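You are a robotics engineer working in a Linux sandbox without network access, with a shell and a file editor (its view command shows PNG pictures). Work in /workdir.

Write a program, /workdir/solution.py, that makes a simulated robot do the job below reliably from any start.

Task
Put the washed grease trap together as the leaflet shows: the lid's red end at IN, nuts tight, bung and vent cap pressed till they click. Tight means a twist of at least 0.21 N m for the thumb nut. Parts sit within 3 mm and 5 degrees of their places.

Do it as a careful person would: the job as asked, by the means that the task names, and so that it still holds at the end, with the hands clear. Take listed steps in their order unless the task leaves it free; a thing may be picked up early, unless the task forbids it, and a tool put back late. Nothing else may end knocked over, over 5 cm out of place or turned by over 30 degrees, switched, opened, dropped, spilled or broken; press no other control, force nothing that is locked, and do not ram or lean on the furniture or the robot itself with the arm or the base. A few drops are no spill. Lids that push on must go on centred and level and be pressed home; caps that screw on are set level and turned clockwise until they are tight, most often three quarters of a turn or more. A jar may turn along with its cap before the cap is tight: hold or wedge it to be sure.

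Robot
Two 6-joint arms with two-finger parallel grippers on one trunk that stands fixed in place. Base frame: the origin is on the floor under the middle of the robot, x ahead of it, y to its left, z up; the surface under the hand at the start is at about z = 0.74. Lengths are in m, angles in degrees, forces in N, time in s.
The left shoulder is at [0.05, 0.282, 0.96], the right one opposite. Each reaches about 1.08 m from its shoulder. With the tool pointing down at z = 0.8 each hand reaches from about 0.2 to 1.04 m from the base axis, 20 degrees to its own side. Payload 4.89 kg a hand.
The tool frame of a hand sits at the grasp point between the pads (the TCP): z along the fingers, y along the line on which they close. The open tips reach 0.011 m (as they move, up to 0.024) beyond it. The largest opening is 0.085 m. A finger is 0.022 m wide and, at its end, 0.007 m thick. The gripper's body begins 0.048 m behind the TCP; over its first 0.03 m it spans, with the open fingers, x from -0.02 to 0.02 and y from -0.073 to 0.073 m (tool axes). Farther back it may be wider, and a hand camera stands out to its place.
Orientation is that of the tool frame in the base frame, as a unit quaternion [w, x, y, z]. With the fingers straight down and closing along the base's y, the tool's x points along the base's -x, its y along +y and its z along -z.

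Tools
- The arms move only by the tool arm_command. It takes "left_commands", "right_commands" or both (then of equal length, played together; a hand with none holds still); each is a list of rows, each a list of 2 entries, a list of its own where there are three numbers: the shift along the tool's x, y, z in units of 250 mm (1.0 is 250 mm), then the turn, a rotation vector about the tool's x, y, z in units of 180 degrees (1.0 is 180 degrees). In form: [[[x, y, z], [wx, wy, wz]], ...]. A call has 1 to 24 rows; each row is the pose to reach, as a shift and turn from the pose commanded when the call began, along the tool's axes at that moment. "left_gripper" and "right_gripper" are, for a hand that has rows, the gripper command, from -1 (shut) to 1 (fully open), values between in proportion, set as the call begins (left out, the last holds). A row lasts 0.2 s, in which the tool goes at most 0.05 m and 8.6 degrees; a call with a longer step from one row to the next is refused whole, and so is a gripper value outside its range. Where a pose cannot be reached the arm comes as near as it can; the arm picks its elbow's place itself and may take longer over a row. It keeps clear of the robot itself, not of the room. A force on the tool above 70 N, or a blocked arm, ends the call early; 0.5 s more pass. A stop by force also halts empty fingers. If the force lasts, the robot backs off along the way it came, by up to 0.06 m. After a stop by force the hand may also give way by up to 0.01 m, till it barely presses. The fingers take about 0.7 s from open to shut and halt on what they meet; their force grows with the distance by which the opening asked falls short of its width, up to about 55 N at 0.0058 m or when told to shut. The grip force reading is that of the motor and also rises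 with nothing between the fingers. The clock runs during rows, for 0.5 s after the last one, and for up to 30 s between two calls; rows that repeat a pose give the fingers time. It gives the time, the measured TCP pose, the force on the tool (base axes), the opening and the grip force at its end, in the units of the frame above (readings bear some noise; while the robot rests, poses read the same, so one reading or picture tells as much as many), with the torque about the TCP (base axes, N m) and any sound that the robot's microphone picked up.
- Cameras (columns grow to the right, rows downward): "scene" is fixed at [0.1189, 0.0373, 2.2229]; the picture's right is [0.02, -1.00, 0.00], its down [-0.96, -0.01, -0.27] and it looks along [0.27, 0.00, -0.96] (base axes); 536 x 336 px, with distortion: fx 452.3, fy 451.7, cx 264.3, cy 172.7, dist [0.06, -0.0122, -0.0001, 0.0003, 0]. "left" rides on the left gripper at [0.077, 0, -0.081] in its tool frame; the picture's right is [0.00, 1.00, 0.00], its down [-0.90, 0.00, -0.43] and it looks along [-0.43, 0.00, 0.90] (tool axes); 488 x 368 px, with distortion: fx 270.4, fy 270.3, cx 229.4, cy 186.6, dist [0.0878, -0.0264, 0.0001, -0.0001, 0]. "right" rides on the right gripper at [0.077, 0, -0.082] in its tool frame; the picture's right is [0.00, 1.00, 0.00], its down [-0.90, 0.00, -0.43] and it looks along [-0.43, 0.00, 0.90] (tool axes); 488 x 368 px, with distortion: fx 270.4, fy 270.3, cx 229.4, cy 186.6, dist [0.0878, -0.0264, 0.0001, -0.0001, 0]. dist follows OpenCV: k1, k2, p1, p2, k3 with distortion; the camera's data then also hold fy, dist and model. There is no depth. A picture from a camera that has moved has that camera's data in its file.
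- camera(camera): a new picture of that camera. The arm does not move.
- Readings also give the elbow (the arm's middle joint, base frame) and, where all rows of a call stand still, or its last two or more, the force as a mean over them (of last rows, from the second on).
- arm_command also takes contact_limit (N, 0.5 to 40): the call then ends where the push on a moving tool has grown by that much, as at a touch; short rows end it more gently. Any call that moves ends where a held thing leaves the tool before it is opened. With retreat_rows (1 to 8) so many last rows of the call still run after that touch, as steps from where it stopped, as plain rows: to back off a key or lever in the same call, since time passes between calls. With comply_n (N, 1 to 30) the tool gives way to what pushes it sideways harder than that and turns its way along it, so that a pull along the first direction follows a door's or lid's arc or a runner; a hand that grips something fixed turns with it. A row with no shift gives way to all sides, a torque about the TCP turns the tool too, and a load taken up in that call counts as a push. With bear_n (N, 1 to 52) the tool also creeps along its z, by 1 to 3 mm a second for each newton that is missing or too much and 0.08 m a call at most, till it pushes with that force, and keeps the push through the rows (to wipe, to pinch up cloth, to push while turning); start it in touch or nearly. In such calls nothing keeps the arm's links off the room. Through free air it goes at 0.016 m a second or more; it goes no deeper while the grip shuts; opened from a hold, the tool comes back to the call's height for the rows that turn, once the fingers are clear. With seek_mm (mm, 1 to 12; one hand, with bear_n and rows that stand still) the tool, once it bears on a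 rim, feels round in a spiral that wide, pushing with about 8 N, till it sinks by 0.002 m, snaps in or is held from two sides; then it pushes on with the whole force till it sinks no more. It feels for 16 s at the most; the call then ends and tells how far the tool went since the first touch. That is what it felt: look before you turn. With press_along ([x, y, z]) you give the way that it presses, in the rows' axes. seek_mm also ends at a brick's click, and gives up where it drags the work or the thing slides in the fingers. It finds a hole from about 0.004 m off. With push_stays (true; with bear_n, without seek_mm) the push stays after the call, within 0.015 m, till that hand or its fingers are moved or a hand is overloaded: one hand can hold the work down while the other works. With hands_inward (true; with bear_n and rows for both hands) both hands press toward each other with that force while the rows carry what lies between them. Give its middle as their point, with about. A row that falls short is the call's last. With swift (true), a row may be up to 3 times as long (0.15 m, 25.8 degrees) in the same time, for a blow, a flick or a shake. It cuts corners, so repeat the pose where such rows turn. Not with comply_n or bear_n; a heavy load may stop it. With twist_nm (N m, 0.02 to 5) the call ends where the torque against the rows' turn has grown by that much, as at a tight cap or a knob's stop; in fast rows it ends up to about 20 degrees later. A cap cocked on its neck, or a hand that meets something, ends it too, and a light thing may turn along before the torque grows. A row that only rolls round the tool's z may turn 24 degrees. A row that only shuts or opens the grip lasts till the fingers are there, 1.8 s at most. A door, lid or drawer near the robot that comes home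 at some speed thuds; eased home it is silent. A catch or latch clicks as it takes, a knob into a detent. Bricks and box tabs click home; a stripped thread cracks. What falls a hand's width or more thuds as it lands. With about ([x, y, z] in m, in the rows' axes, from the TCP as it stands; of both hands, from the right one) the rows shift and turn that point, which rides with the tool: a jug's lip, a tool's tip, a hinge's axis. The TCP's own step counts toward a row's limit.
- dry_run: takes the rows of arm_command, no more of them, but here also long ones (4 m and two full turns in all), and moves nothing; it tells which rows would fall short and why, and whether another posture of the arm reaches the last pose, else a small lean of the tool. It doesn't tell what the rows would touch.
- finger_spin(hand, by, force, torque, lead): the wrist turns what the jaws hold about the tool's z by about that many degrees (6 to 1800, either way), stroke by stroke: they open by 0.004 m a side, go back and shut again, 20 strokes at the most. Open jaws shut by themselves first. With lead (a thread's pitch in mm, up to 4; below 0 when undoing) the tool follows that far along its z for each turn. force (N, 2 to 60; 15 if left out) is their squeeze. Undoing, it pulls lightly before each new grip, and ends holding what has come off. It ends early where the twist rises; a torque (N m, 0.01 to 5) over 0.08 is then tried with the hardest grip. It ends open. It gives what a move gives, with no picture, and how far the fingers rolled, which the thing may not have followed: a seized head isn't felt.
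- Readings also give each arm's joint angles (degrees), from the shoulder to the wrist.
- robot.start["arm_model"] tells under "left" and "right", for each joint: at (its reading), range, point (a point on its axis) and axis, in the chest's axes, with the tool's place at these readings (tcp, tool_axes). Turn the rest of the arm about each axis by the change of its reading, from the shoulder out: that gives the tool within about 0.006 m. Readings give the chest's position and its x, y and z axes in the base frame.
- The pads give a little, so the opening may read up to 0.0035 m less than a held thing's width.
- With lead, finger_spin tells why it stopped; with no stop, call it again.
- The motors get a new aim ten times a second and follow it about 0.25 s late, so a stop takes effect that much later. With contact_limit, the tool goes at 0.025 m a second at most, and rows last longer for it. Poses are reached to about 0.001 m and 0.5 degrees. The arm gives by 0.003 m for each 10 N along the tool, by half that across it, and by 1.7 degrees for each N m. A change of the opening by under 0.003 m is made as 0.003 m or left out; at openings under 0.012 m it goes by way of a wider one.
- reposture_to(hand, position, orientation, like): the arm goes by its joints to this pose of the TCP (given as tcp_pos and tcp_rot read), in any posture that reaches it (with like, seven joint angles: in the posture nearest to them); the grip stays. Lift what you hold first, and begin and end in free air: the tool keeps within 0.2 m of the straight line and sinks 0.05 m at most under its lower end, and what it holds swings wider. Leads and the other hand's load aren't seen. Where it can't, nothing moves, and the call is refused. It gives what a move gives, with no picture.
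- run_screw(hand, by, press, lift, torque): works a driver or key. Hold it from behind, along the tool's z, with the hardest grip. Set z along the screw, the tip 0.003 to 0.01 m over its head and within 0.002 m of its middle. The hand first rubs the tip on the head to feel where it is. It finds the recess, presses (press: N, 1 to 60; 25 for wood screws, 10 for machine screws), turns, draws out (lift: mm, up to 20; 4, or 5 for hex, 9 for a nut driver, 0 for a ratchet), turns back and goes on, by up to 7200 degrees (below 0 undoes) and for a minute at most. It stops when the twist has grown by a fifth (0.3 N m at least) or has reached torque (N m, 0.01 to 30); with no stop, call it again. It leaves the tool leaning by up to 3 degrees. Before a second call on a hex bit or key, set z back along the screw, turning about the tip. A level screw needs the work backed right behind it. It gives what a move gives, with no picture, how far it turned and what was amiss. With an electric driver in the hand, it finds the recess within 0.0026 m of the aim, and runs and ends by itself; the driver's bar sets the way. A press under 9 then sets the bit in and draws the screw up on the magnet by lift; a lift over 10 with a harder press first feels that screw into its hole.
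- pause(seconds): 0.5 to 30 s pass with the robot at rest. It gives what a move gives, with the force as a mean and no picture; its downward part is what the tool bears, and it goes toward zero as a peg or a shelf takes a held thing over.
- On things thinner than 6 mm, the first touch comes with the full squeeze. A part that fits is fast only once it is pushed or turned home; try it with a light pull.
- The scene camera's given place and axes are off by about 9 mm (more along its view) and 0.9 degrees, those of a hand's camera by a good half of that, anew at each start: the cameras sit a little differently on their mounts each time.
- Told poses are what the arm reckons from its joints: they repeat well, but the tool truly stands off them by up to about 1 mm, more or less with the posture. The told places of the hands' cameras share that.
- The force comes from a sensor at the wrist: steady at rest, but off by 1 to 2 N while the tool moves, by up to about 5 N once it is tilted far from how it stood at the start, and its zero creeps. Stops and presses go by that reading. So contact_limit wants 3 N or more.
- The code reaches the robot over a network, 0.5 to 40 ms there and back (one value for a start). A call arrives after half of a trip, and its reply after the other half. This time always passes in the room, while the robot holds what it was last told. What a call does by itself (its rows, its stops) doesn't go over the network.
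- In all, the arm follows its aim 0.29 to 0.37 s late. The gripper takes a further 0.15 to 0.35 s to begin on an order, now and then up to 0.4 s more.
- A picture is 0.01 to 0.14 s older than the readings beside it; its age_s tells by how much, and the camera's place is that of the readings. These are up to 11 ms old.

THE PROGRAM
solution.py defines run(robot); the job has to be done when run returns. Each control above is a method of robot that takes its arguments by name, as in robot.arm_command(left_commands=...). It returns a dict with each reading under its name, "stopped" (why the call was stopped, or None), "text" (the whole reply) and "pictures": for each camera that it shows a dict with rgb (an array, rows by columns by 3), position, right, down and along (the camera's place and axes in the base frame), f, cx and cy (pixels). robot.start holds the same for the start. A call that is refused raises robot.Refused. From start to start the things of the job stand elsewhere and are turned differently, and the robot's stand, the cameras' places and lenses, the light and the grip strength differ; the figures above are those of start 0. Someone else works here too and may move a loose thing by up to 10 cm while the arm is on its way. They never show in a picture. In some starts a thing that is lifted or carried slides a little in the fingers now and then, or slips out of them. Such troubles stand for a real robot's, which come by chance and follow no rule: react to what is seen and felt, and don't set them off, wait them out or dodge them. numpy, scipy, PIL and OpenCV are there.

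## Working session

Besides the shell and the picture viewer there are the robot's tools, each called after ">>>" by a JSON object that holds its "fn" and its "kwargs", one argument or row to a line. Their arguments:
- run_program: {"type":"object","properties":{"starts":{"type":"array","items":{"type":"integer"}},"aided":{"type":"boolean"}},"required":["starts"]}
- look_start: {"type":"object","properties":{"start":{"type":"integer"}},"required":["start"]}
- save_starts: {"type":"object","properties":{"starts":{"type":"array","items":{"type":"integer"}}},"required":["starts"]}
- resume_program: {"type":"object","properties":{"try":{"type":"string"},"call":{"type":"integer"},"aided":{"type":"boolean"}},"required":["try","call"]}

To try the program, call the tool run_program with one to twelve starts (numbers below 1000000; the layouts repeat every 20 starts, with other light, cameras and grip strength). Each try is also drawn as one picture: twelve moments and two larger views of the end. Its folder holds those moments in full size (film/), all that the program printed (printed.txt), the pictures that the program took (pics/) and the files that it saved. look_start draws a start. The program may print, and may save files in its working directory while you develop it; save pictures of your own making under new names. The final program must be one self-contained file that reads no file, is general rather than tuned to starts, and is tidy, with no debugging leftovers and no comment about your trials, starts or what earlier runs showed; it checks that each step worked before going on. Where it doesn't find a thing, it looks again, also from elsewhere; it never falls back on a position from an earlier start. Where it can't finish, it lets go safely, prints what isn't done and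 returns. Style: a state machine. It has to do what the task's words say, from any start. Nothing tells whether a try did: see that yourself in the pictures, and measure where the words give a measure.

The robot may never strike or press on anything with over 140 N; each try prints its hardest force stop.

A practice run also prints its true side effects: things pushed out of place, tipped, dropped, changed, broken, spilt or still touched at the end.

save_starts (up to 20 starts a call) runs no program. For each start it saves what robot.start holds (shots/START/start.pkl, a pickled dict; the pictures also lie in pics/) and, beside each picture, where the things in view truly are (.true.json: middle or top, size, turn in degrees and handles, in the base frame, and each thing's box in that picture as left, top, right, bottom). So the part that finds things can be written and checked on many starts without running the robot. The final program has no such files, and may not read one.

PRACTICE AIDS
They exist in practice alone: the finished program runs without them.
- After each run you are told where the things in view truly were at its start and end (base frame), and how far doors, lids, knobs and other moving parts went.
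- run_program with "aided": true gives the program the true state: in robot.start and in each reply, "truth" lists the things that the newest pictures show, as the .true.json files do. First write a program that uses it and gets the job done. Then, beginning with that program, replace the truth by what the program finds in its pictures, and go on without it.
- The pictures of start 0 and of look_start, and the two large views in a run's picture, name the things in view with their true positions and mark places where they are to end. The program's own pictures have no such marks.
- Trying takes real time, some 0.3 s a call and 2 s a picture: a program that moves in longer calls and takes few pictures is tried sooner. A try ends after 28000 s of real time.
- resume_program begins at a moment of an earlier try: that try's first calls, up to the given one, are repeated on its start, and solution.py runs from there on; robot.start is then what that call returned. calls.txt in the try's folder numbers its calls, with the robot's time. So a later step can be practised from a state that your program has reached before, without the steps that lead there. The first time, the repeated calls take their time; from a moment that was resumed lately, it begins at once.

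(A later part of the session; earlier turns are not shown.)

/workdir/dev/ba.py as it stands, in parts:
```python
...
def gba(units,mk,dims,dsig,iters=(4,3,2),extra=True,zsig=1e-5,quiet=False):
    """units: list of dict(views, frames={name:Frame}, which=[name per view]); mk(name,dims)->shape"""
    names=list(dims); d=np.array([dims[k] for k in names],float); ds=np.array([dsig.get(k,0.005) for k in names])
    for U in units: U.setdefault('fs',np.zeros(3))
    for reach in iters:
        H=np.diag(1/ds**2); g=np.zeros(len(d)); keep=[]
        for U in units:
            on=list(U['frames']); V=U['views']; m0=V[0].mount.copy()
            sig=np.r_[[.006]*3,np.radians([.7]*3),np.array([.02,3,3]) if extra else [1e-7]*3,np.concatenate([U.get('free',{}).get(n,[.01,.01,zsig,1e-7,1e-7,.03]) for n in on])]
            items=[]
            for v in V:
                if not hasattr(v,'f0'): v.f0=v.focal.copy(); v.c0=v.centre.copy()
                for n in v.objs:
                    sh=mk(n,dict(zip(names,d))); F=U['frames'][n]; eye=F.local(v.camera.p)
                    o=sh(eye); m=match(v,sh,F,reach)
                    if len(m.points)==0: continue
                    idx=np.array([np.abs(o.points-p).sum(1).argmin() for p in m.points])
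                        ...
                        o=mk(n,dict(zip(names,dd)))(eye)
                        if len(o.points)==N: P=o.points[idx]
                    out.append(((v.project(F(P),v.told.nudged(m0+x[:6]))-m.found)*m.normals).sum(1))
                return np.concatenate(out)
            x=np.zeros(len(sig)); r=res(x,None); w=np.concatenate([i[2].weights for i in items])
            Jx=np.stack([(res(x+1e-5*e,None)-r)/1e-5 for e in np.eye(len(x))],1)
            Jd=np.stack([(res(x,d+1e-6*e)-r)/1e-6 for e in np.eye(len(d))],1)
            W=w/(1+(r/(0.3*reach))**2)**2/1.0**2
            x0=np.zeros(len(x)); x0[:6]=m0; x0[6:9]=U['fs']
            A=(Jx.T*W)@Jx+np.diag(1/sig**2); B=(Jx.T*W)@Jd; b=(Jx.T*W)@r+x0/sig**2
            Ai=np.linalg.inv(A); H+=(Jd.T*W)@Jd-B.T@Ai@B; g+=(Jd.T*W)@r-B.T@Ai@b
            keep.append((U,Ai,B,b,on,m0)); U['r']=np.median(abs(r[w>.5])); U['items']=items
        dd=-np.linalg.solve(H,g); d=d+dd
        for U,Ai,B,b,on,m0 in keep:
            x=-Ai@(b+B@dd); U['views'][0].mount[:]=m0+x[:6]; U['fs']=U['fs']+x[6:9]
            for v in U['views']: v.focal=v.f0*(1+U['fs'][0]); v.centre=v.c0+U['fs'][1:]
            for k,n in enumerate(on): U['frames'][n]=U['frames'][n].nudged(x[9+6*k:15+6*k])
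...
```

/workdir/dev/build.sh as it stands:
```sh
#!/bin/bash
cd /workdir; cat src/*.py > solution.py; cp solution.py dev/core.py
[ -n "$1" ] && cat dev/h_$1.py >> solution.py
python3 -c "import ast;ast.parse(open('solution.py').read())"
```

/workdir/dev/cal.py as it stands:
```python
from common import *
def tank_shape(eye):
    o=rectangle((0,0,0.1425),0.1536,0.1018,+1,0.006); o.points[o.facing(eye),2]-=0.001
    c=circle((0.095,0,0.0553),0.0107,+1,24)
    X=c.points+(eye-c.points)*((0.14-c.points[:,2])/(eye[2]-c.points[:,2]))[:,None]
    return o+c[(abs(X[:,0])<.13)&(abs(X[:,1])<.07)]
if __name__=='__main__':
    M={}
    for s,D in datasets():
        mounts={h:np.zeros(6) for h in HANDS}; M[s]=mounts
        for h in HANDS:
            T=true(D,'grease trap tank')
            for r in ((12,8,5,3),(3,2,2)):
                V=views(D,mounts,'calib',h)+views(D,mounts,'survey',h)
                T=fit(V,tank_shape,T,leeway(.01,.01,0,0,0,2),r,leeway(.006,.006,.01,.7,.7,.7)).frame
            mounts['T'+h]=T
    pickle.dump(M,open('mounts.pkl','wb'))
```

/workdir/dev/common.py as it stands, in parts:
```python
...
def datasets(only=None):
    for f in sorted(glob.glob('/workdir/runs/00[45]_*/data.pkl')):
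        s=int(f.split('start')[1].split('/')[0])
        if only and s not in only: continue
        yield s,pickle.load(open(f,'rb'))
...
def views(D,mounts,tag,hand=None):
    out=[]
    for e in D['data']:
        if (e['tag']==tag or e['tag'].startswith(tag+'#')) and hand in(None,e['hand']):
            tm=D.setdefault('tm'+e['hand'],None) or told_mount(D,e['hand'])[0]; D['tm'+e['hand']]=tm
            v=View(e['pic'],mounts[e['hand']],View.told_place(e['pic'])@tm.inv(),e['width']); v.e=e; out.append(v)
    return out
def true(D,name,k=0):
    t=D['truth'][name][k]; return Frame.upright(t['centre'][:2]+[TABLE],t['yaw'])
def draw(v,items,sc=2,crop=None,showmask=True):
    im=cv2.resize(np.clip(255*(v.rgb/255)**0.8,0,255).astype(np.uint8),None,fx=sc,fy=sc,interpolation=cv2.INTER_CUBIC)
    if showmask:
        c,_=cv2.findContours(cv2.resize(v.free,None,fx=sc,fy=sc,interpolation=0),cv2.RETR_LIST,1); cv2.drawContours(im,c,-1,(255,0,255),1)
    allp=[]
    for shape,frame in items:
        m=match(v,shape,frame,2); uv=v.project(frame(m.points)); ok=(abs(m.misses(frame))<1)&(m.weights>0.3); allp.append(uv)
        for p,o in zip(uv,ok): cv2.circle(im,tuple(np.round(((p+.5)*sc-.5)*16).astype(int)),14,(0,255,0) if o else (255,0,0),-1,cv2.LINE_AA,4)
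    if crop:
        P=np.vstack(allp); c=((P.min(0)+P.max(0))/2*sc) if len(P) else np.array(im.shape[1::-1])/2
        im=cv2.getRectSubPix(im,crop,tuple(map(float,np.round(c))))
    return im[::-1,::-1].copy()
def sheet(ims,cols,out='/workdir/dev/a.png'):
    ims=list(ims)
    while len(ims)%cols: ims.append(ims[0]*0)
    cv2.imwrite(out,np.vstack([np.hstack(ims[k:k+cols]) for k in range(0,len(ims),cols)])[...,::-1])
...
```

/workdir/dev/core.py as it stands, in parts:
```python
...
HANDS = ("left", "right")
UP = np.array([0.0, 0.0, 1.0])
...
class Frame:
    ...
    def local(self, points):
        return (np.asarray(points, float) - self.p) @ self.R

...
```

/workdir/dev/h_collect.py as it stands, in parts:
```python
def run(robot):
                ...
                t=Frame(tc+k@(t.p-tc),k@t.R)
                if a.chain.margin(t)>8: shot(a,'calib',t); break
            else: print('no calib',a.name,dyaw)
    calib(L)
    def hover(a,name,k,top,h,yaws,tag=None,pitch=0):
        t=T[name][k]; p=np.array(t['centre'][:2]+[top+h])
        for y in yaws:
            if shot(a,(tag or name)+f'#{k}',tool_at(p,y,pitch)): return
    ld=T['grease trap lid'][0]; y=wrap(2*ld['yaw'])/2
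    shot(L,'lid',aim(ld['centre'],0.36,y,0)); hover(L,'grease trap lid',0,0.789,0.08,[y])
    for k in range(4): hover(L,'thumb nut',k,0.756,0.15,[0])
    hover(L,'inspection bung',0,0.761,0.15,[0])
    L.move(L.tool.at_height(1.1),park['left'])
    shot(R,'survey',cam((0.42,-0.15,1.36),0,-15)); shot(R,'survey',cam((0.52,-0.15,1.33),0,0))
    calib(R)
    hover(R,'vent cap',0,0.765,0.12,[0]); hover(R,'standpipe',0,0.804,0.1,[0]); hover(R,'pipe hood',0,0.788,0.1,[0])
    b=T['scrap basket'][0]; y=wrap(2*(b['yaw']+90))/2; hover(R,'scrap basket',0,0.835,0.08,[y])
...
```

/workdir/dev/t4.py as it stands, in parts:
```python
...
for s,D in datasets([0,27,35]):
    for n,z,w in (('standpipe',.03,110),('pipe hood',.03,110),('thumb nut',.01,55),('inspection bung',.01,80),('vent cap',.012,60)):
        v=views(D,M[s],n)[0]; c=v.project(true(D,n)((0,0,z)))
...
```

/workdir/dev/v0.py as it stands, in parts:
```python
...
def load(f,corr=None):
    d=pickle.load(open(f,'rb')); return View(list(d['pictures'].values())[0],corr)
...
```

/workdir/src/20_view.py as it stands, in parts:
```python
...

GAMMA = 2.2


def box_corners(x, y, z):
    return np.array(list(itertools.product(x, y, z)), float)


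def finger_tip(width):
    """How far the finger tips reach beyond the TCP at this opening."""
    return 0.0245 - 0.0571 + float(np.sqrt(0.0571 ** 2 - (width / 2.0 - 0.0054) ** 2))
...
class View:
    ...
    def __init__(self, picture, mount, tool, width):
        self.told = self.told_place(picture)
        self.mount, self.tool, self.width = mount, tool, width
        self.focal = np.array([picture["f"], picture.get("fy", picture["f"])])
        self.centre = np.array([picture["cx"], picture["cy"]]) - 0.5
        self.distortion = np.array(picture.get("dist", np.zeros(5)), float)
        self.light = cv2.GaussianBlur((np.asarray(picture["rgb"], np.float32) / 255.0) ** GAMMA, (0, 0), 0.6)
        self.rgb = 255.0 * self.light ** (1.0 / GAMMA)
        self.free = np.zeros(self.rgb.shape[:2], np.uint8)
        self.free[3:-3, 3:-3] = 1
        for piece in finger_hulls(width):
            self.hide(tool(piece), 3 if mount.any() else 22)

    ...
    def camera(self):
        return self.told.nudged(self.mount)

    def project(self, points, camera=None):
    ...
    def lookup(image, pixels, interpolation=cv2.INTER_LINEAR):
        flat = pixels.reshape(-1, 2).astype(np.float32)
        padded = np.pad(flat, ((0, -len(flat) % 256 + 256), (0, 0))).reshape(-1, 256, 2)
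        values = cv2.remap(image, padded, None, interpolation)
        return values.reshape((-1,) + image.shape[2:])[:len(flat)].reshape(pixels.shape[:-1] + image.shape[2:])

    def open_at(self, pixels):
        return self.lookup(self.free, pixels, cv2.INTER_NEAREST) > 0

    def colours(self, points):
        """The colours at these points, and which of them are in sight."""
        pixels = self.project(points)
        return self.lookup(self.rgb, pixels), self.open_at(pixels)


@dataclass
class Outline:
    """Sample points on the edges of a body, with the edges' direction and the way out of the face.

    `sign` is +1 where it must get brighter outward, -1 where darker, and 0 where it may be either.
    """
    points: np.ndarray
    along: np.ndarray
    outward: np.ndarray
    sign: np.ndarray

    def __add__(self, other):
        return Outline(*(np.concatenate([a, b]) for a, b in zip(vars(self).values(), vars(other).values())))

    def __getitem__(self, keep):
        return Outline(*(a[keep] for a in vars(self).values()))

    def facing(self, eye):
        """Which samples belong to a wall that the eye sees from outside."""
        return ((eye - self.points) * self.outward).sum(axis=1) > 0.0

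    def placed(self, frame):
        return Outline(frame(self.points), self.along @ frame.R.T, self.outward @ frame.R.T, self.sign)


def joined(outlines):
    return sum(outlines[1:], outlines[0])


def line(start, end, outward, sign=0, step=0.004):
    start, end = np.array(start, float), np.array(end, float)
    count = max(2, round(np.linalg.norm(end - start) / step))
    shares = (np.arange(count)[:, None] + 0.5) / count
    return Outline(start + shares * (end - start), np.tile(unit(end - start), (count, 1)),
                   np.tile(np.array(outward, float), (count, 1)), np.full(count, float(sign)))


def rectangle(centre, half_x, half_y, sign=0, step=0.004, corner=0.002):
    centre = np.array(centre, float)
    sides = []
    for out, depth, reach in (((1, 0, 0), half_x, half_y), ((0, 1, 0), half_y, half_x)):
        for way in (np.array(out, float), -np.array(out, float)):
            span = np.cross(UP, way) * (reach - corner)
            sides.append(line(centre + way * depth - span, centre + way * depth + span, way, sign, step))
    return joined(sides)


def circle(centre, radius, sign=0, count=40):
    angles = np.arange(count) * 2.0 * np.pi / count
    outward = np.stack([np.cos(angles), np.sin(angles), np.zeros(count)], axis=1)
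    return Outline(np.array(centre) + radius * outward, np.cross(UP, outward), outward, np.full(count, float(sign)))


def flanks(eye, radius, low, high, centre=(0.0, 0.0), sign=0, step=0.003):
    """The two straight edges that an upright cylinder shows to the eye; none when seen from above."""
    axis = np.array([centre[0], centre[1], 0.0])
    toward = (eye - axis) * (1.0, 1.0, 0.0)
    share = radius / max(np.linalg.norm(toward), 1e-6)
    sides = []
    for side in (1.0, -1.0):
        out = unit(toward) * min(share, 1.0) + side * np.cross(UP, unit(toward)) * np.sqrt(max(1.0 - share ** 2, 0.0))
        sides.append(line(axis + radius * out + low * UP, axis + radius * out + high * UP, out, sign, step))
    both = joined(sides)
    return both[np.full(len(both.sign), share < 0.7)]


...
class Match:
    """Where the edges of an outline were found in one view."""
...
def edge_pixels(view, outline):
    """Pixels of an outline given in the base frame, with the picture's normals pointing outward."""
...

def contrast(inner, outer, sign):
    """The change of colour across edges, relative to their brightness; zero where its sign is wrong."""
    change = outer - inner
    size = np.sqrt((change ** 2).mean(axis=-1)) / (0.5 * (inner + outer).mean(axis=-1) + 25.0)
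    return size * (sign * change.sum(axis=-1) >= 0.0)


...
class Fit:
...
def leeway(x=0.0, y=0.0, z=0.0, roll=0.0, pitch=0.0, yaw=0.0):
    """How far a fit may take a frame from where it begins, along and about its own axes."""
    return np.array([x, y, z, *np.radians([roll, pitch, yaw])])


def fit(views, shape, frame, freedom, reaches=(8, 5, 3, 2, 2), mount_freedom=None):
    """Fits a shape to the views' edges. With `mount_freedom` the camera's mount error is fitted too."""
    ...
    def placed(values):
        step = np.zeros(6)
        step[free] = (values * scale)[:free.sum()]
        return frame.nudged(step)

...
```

View /workdir/dev/a.png

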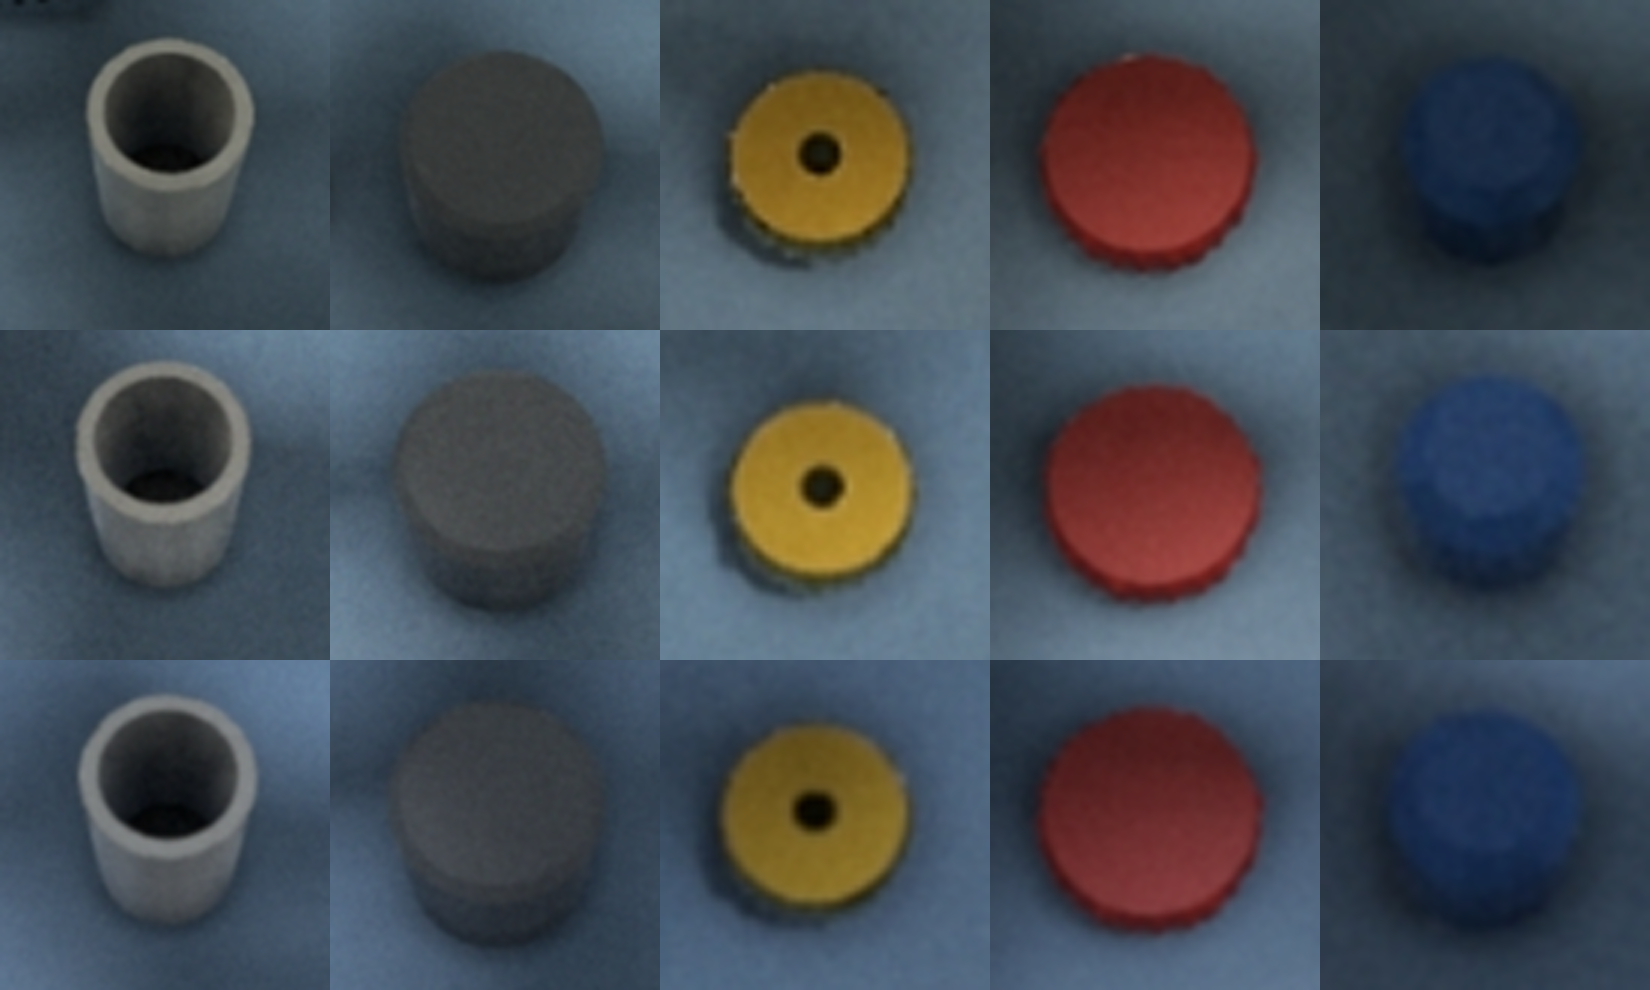

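```bash
cd /workdir; python3 - <<'E'
p='src/20_view.py'; s=open(p).read()
a=s.index('def contrast('); b=s.index('@dataclass\nclass Fit')
s=s[:a]+'''def contrast(change, key):
    """How strongly the logarithm of the colour changes in the way that the key asks for."""
    return np.where(key.any(axis=-1), (change * key).sum(axis=-1), np.sqrt((change ** 2).mean(axis=-1)))


def match(view, shape, frame, reach):
    """Looks for each edge sample within `reach` pixels across the edge."""
    outline = shape(frame.local(view.camera.p))
    pixels, normals = edge_pixels(view, outline.placed(frame))
    seen = view.open_at(pixels) & view.open_at(pixels + 2.0 * normals) & view.open_at(pixels - 2.0 * normals)
    outline, pixels, normals = outline[seen], pixels[seen], normals[seen]
    offsets = np.arange(-reach - 2.75, reach + 2.8, 0.5)
    spots = pixels[:, None] + offsets[:, None] * normals[:, None]
    sideways = normals[:, None, ::-1] * (1.0, -1.0)
    light = sum(view.lookup(view.light, spots + k * sideways) for k in (-1.4, 0.0, 1.4)) / 3.0
    tone = log_colour(light)
    offsets, rise = offsets[:-3] + 0.75, light[:, 3:] - light[:, :-3]
    strength = np.maximum(contrast(tone[:, 3:] - tone[:, :-3], outline.key[:, None]), 0.0)
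    peak = (strength == ndimage.maximum_filter1d(strength, 3, axis=1)) & view.open_at(spots[:, 1:-2])
    merit = peak * np.sqrt(strength) * np.exp(-0.5 * (offsets / (0.8 * reach)) ** 2) * (np.abs(offsets) <= reach)
    row, chosen = np.arange(len(pixels)), np.clip(merit.argmax(axis=1), 3, len(offsets) - 4)
    weights = np.clip((strength[row, chosen] - 0.02) / 0.05, 0.0, 1.0) * (merit[row, chosen] > 0.0)
    slope = (rise * rise[row, chosen][:, None]).sum(axis=-1)
    best = np.where(np.abs(np.arange(len(offsets)) - chosen[:, None]) <= 2, slope, -1.0).argmax(axis=1)
    before, at, after = slope[row, best - 1], slope[row, best], slope[row, best + 1]
    offset = offsets[best] + 0.25 * np.clip((after - before) / np.maximum(2.0 * at - before - after, 1e-12), -1.0, 1.0)
    return Match(view, outline.points, normals, pixels + offset[:, None] * normals, weights)


'''+s[b:]
s=s.replace('''    `sign` is +1 where it must get brighter outward, -1 where darker, and 0 where it may be either.''','''    `key` tells how the colour changes outward across the edge; it is zero where any change will do.''')
s=s.replace('    sign: np.ndarray','    key: np.ndarray').replace('self.sign)','self.key)').replace('sign=0','key=ANY').replace('np.full(count, float(sign))','np.tile(key, (count, 1))').replace('way, sign, step','way, key, step').replace('out, sign, step','out, key, step').replace('both.sign','both.key')
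s=s.replace('GAMMA = 2.2\n','''GAMMA = 2.2
ANY = np.zeros(3)
BRIGHTER = np.full(3, 1.0 / 3.0)
BLUER = np.array([-0.6, 0.0, 0.6])


def log_colour(light):
    return np.log(255.0 * light ** (1.0 / GAMMA) + 12.0)
''')
s=s.replace("        self.rgb = 255.0 * self.light ** (1.0 / GAMMA)\n","").replace("np.zeros(self.rgb.shape[:2]","np.zeros(self.light.shape[:2]")
s=s.replace('''        """The colours at these points, and which of them are in sight."""
        pixels = self.project(points)
        return self.lookup(self.rgb, pixels), self.open_at(pixels)''','''        """The logarithmic colours at these points, and which of them are in sight."""
        pixels = self.project(points)
        return log_colour(self.lookup(self.light, pixels)), self.open_at(pixels)''')
open(p,'w').write(s)
E
dev/build.sh; cd dev; sed -i 's/255\*(v.rgb\/255)\*\*0.8/255*v.light**0.38/' common.py; sed -i 's/,+1,/,BRIGHTER,/g' cal.py; python3 cal.py; cat > t5.py <<'E'
from ba import *
M=pickle.load(open('mounts.pkl','rb'))
def far(o,eye): return o[~o.facing(eye)]
def near(o,eye): return o[o.facing(eye)]
def mk(n,d):
    def sh(eye):
        if n=='standpipe': return circle((0,0,.064),d['pR'],-BRIGHTER)+circle((0,0,.064),d['pr'],BRIGHTER)+near(circle((0,0,0),d['pb'],BLUER),eye)+flanks(eye,d['pf'],.004,.058,key=BLUER)
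        if n=='pipe hood': return far(circle((0,0,d['hz']),d['hR'],BLUER),eye)+near(circle((0,0,0),d['hb'],BLUER),eye)+flanks(eye,d['hf'],.004,.04,key=BLUER)
        if n=='thumb nut': return far(circle((0,0,.016),d['nR'],BLUER),eye)+circle((0,0,.016),d['nr'],BRIGHTER,16)+near(circle((0,0,d['nz']),d['nR'],BLUER),eye)
        if n=='inspection bung': return far(circle((0,0,.021),d['bR'],BLUER),eye)+near(circle((0,0,d['bz']),d['bR'],BLUER),eye)
        if n=='vent cap': return far(circle((0,0,d['cz']),d['cR'],-BLUER),eye)+near(circle((0,0,0),d['cb'],-BLUER),eye)
        if n=='grease trap lid':
            z=d['lz']; o=joined([line((-.15,s*d['ly'],z),(.15,s*d['ly'],z),(0,s,0),BLUER,.008) for s in(1,-1)]+[line((s*d['lx'],-.1,z),(s*d['lx'],.1,z),(s,0,0),BLUER,.008) for s in(1,-1)])
            for sx,k in((-1,BLUER),(1,-BLUER)):
                c=np.array([d['qx%d'%sx],d['qy'],z]); h=d['qh']
                for w in np.array([(1,0,0),(-1,0,0),(0,1,0),(0,-1,0)],float):
                    t=np.cross(UP,w)*.01; o=o+line(c+w*h-t,c+w*h+t,w,k)
                for sy in(1,-1): o=o+circle((sx*d['ox'],sy*d['oy'],z),d['or'],BRIGHTER,10)
            return o+circle((d['ux'],0,z),d['ur'],-BLUER,24)+circle((d['vx'],0,d['vz']),d['vr'],ANY,16)
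    return sh
dims=dict(pR=.02,pr=.016,pb=.02,pf=.02,hz=.046,hR=.025,hb=.024,hf=.0245,nR=.0135,nr=.003,nz=.006,bR=.0235,bz=.009,cz=.021,cR=.013,cb=.012,lz=.003,lx=.155,ly=.103,qy=-.061,qh=.014,ox=.11,oy=.094,ux=-.1,ur=.018,vx=.1,vz=.018,vr=.007)
dims.update({'qx-1':-.064,'qx1':.064,'or':.004})
units=[];ims=[]
for s,D in datasets():
    for h in HANDS:
        U=dict(views=[],frames={},s=s,h=h)
        for n in ['standpipe','pipe hood','thumb nut','inspection bung','vent cap','grease trap lid']:
            V=views(D,M[s],n,h)[:1]+(views(D,M[s],'lid',h) if 'lid' in n else [])
            if not V: continue
            f=fit(V,mk(n,dims),true(D,n),leeway(.003,.003,0,0,0,1 if 'lid' in n else 0),(4,3,2))
            for v in V: v.objs=[n]
            U['views']+=V; U['frames'][n]=f.frame
        units.append(U)
import ba
src=open('ba.py').read().replace('[.006]*3,np.radians([.7]*3)','[1e-7]*6').replace('x0[:6]=m0;','')
exec(src)
dims=gba(units,mk,dims,{},iters=(3,2,2),extra=False)
for n in ['standpipe','pipe hood','thumb nut','inspection bung','vent cap','grease trap lid']:
    e=[];sc=[]
    for U in units:
        if n in U['frames']:
            D=dict(datasets([U['s']]))[U['s']]; e.append(U['frames'][n].p-true(D,n).p)
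            V=[v for v in U['views'] if n in v.objs]; sc.append(fit(V,mk(n,dims),U['frames'][n],leeway(.001,.001),(2,)).score)
            if U['s'] in(0,35): ims.append(draw(V[-1],[(mk(n,dims),U['frames'][n])],3 if 'lid' not in n else .8,(290,290)))
    print(n,np.mean(e,0)*1e3,np.std(e,0)*1e3,np.array(sc))
sheet(ims,6)
E
python3 t5.py
```

```text
3 pR=19.84 pr=15.89 pb=19.70 pf=19.97 hz=45.84 hR=24.93 hb=24.46 hf=24.62 nR=12.94 nr=3.15 nz=11.76 bR=23.03 bz=6.87 cz=23.76 cR=12.57 cb=12.01 lz=3.61 lx=154.80 ly=103.04 qy=-60.28 qh=14.07 ox=109.95 oy=93.95 ux=-99.95 ur=18.45 vx=99.63 vz=20.98 vr=6.77 qx-1=-63.21 qx1=63.62 or=4.05 med 0.296
2 pR=19.80 pr=15.89 pb=19.64 pf=19.98 hz=45.78 hR=24.91 hb=24.63 hf=24.66 nR=12.93 nr=3.17 nz=14.71 bR=22.91 bz=6.19 cz=24.08 cR=12.52 cb=12.13 lz=3.70 lx=154.76 ly=103.02 qy=-60.19 qh=14.02 ox=109.95 oy=93.94 ux=-99.94 ur=18.52 vx=99.93 vz=20.60 vr=6.61 qx-1=-62.34 qx1=62.77 or=4.08 med 0.171
2 pR=19.79 pr=15.89 pb=19.62 pf=19.98 hz=45.76 hR=24.89 hb=24.74 hf=24.69 nR=12.94 nr=3.18 nz=15.43 bR=22.91 bz=6.42 cz=24.12 cR=12.51 cb=12.22 lz=3.74 lx=154.73 ly=103.01 qy=-60.17 qh=14.01 ox=109.97 oy=93.94 ux=-99.95 ur=18.53 vx=100.10 vz=20.29 vr=6.51 qx-1=-62.00 qx1=62.39 or=4.10 med 0.154
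standpipe [ 0.65 -0.15 -0.  ] [0.75 0.73 0.  ] [0.96 0.97 0.92 0.99 0.93 0.95 0.97 0.98 0.86 0.95 0.96 0.97]
pipe hood [ 0.13 -0.27 -0.  ] [0.95 0.72 0.  ] [0.58 0.51 0.47 0.5  0.5  0.51 0.6  0.52 0.44 0.57 0.48 0.51]
thumb nut [-0.12  0.29  0.  ] [0.59 0.54 0.  ] [1. 1. 1. 1. 1. 1. 1. 1. 1. 1. 1. 1.]
inspection bung [-0.52  0.03 -0.  ] [0.54 0.53 0.  ] [0.85 0.85 0.9  0.95 0.8  0.93 0.78 0.78 0.9  0.88 0.93 0.8 ]
vent cap [-0.59 -0.36  0.  ] [0.88 0.7  0.  ] [0.94 0.77 0.93 0.94 0.88 0.97 1.   0.93 0.9  0.96 0.9  0.92]
grease trap lid [-0.02  0.2   0.  ] [0.63 0.45 0.  ] [0.92 0.9  0.93 0.95 0.91 0.94 0.91 0.9  0.91 0.92 0.92 0.93]
```

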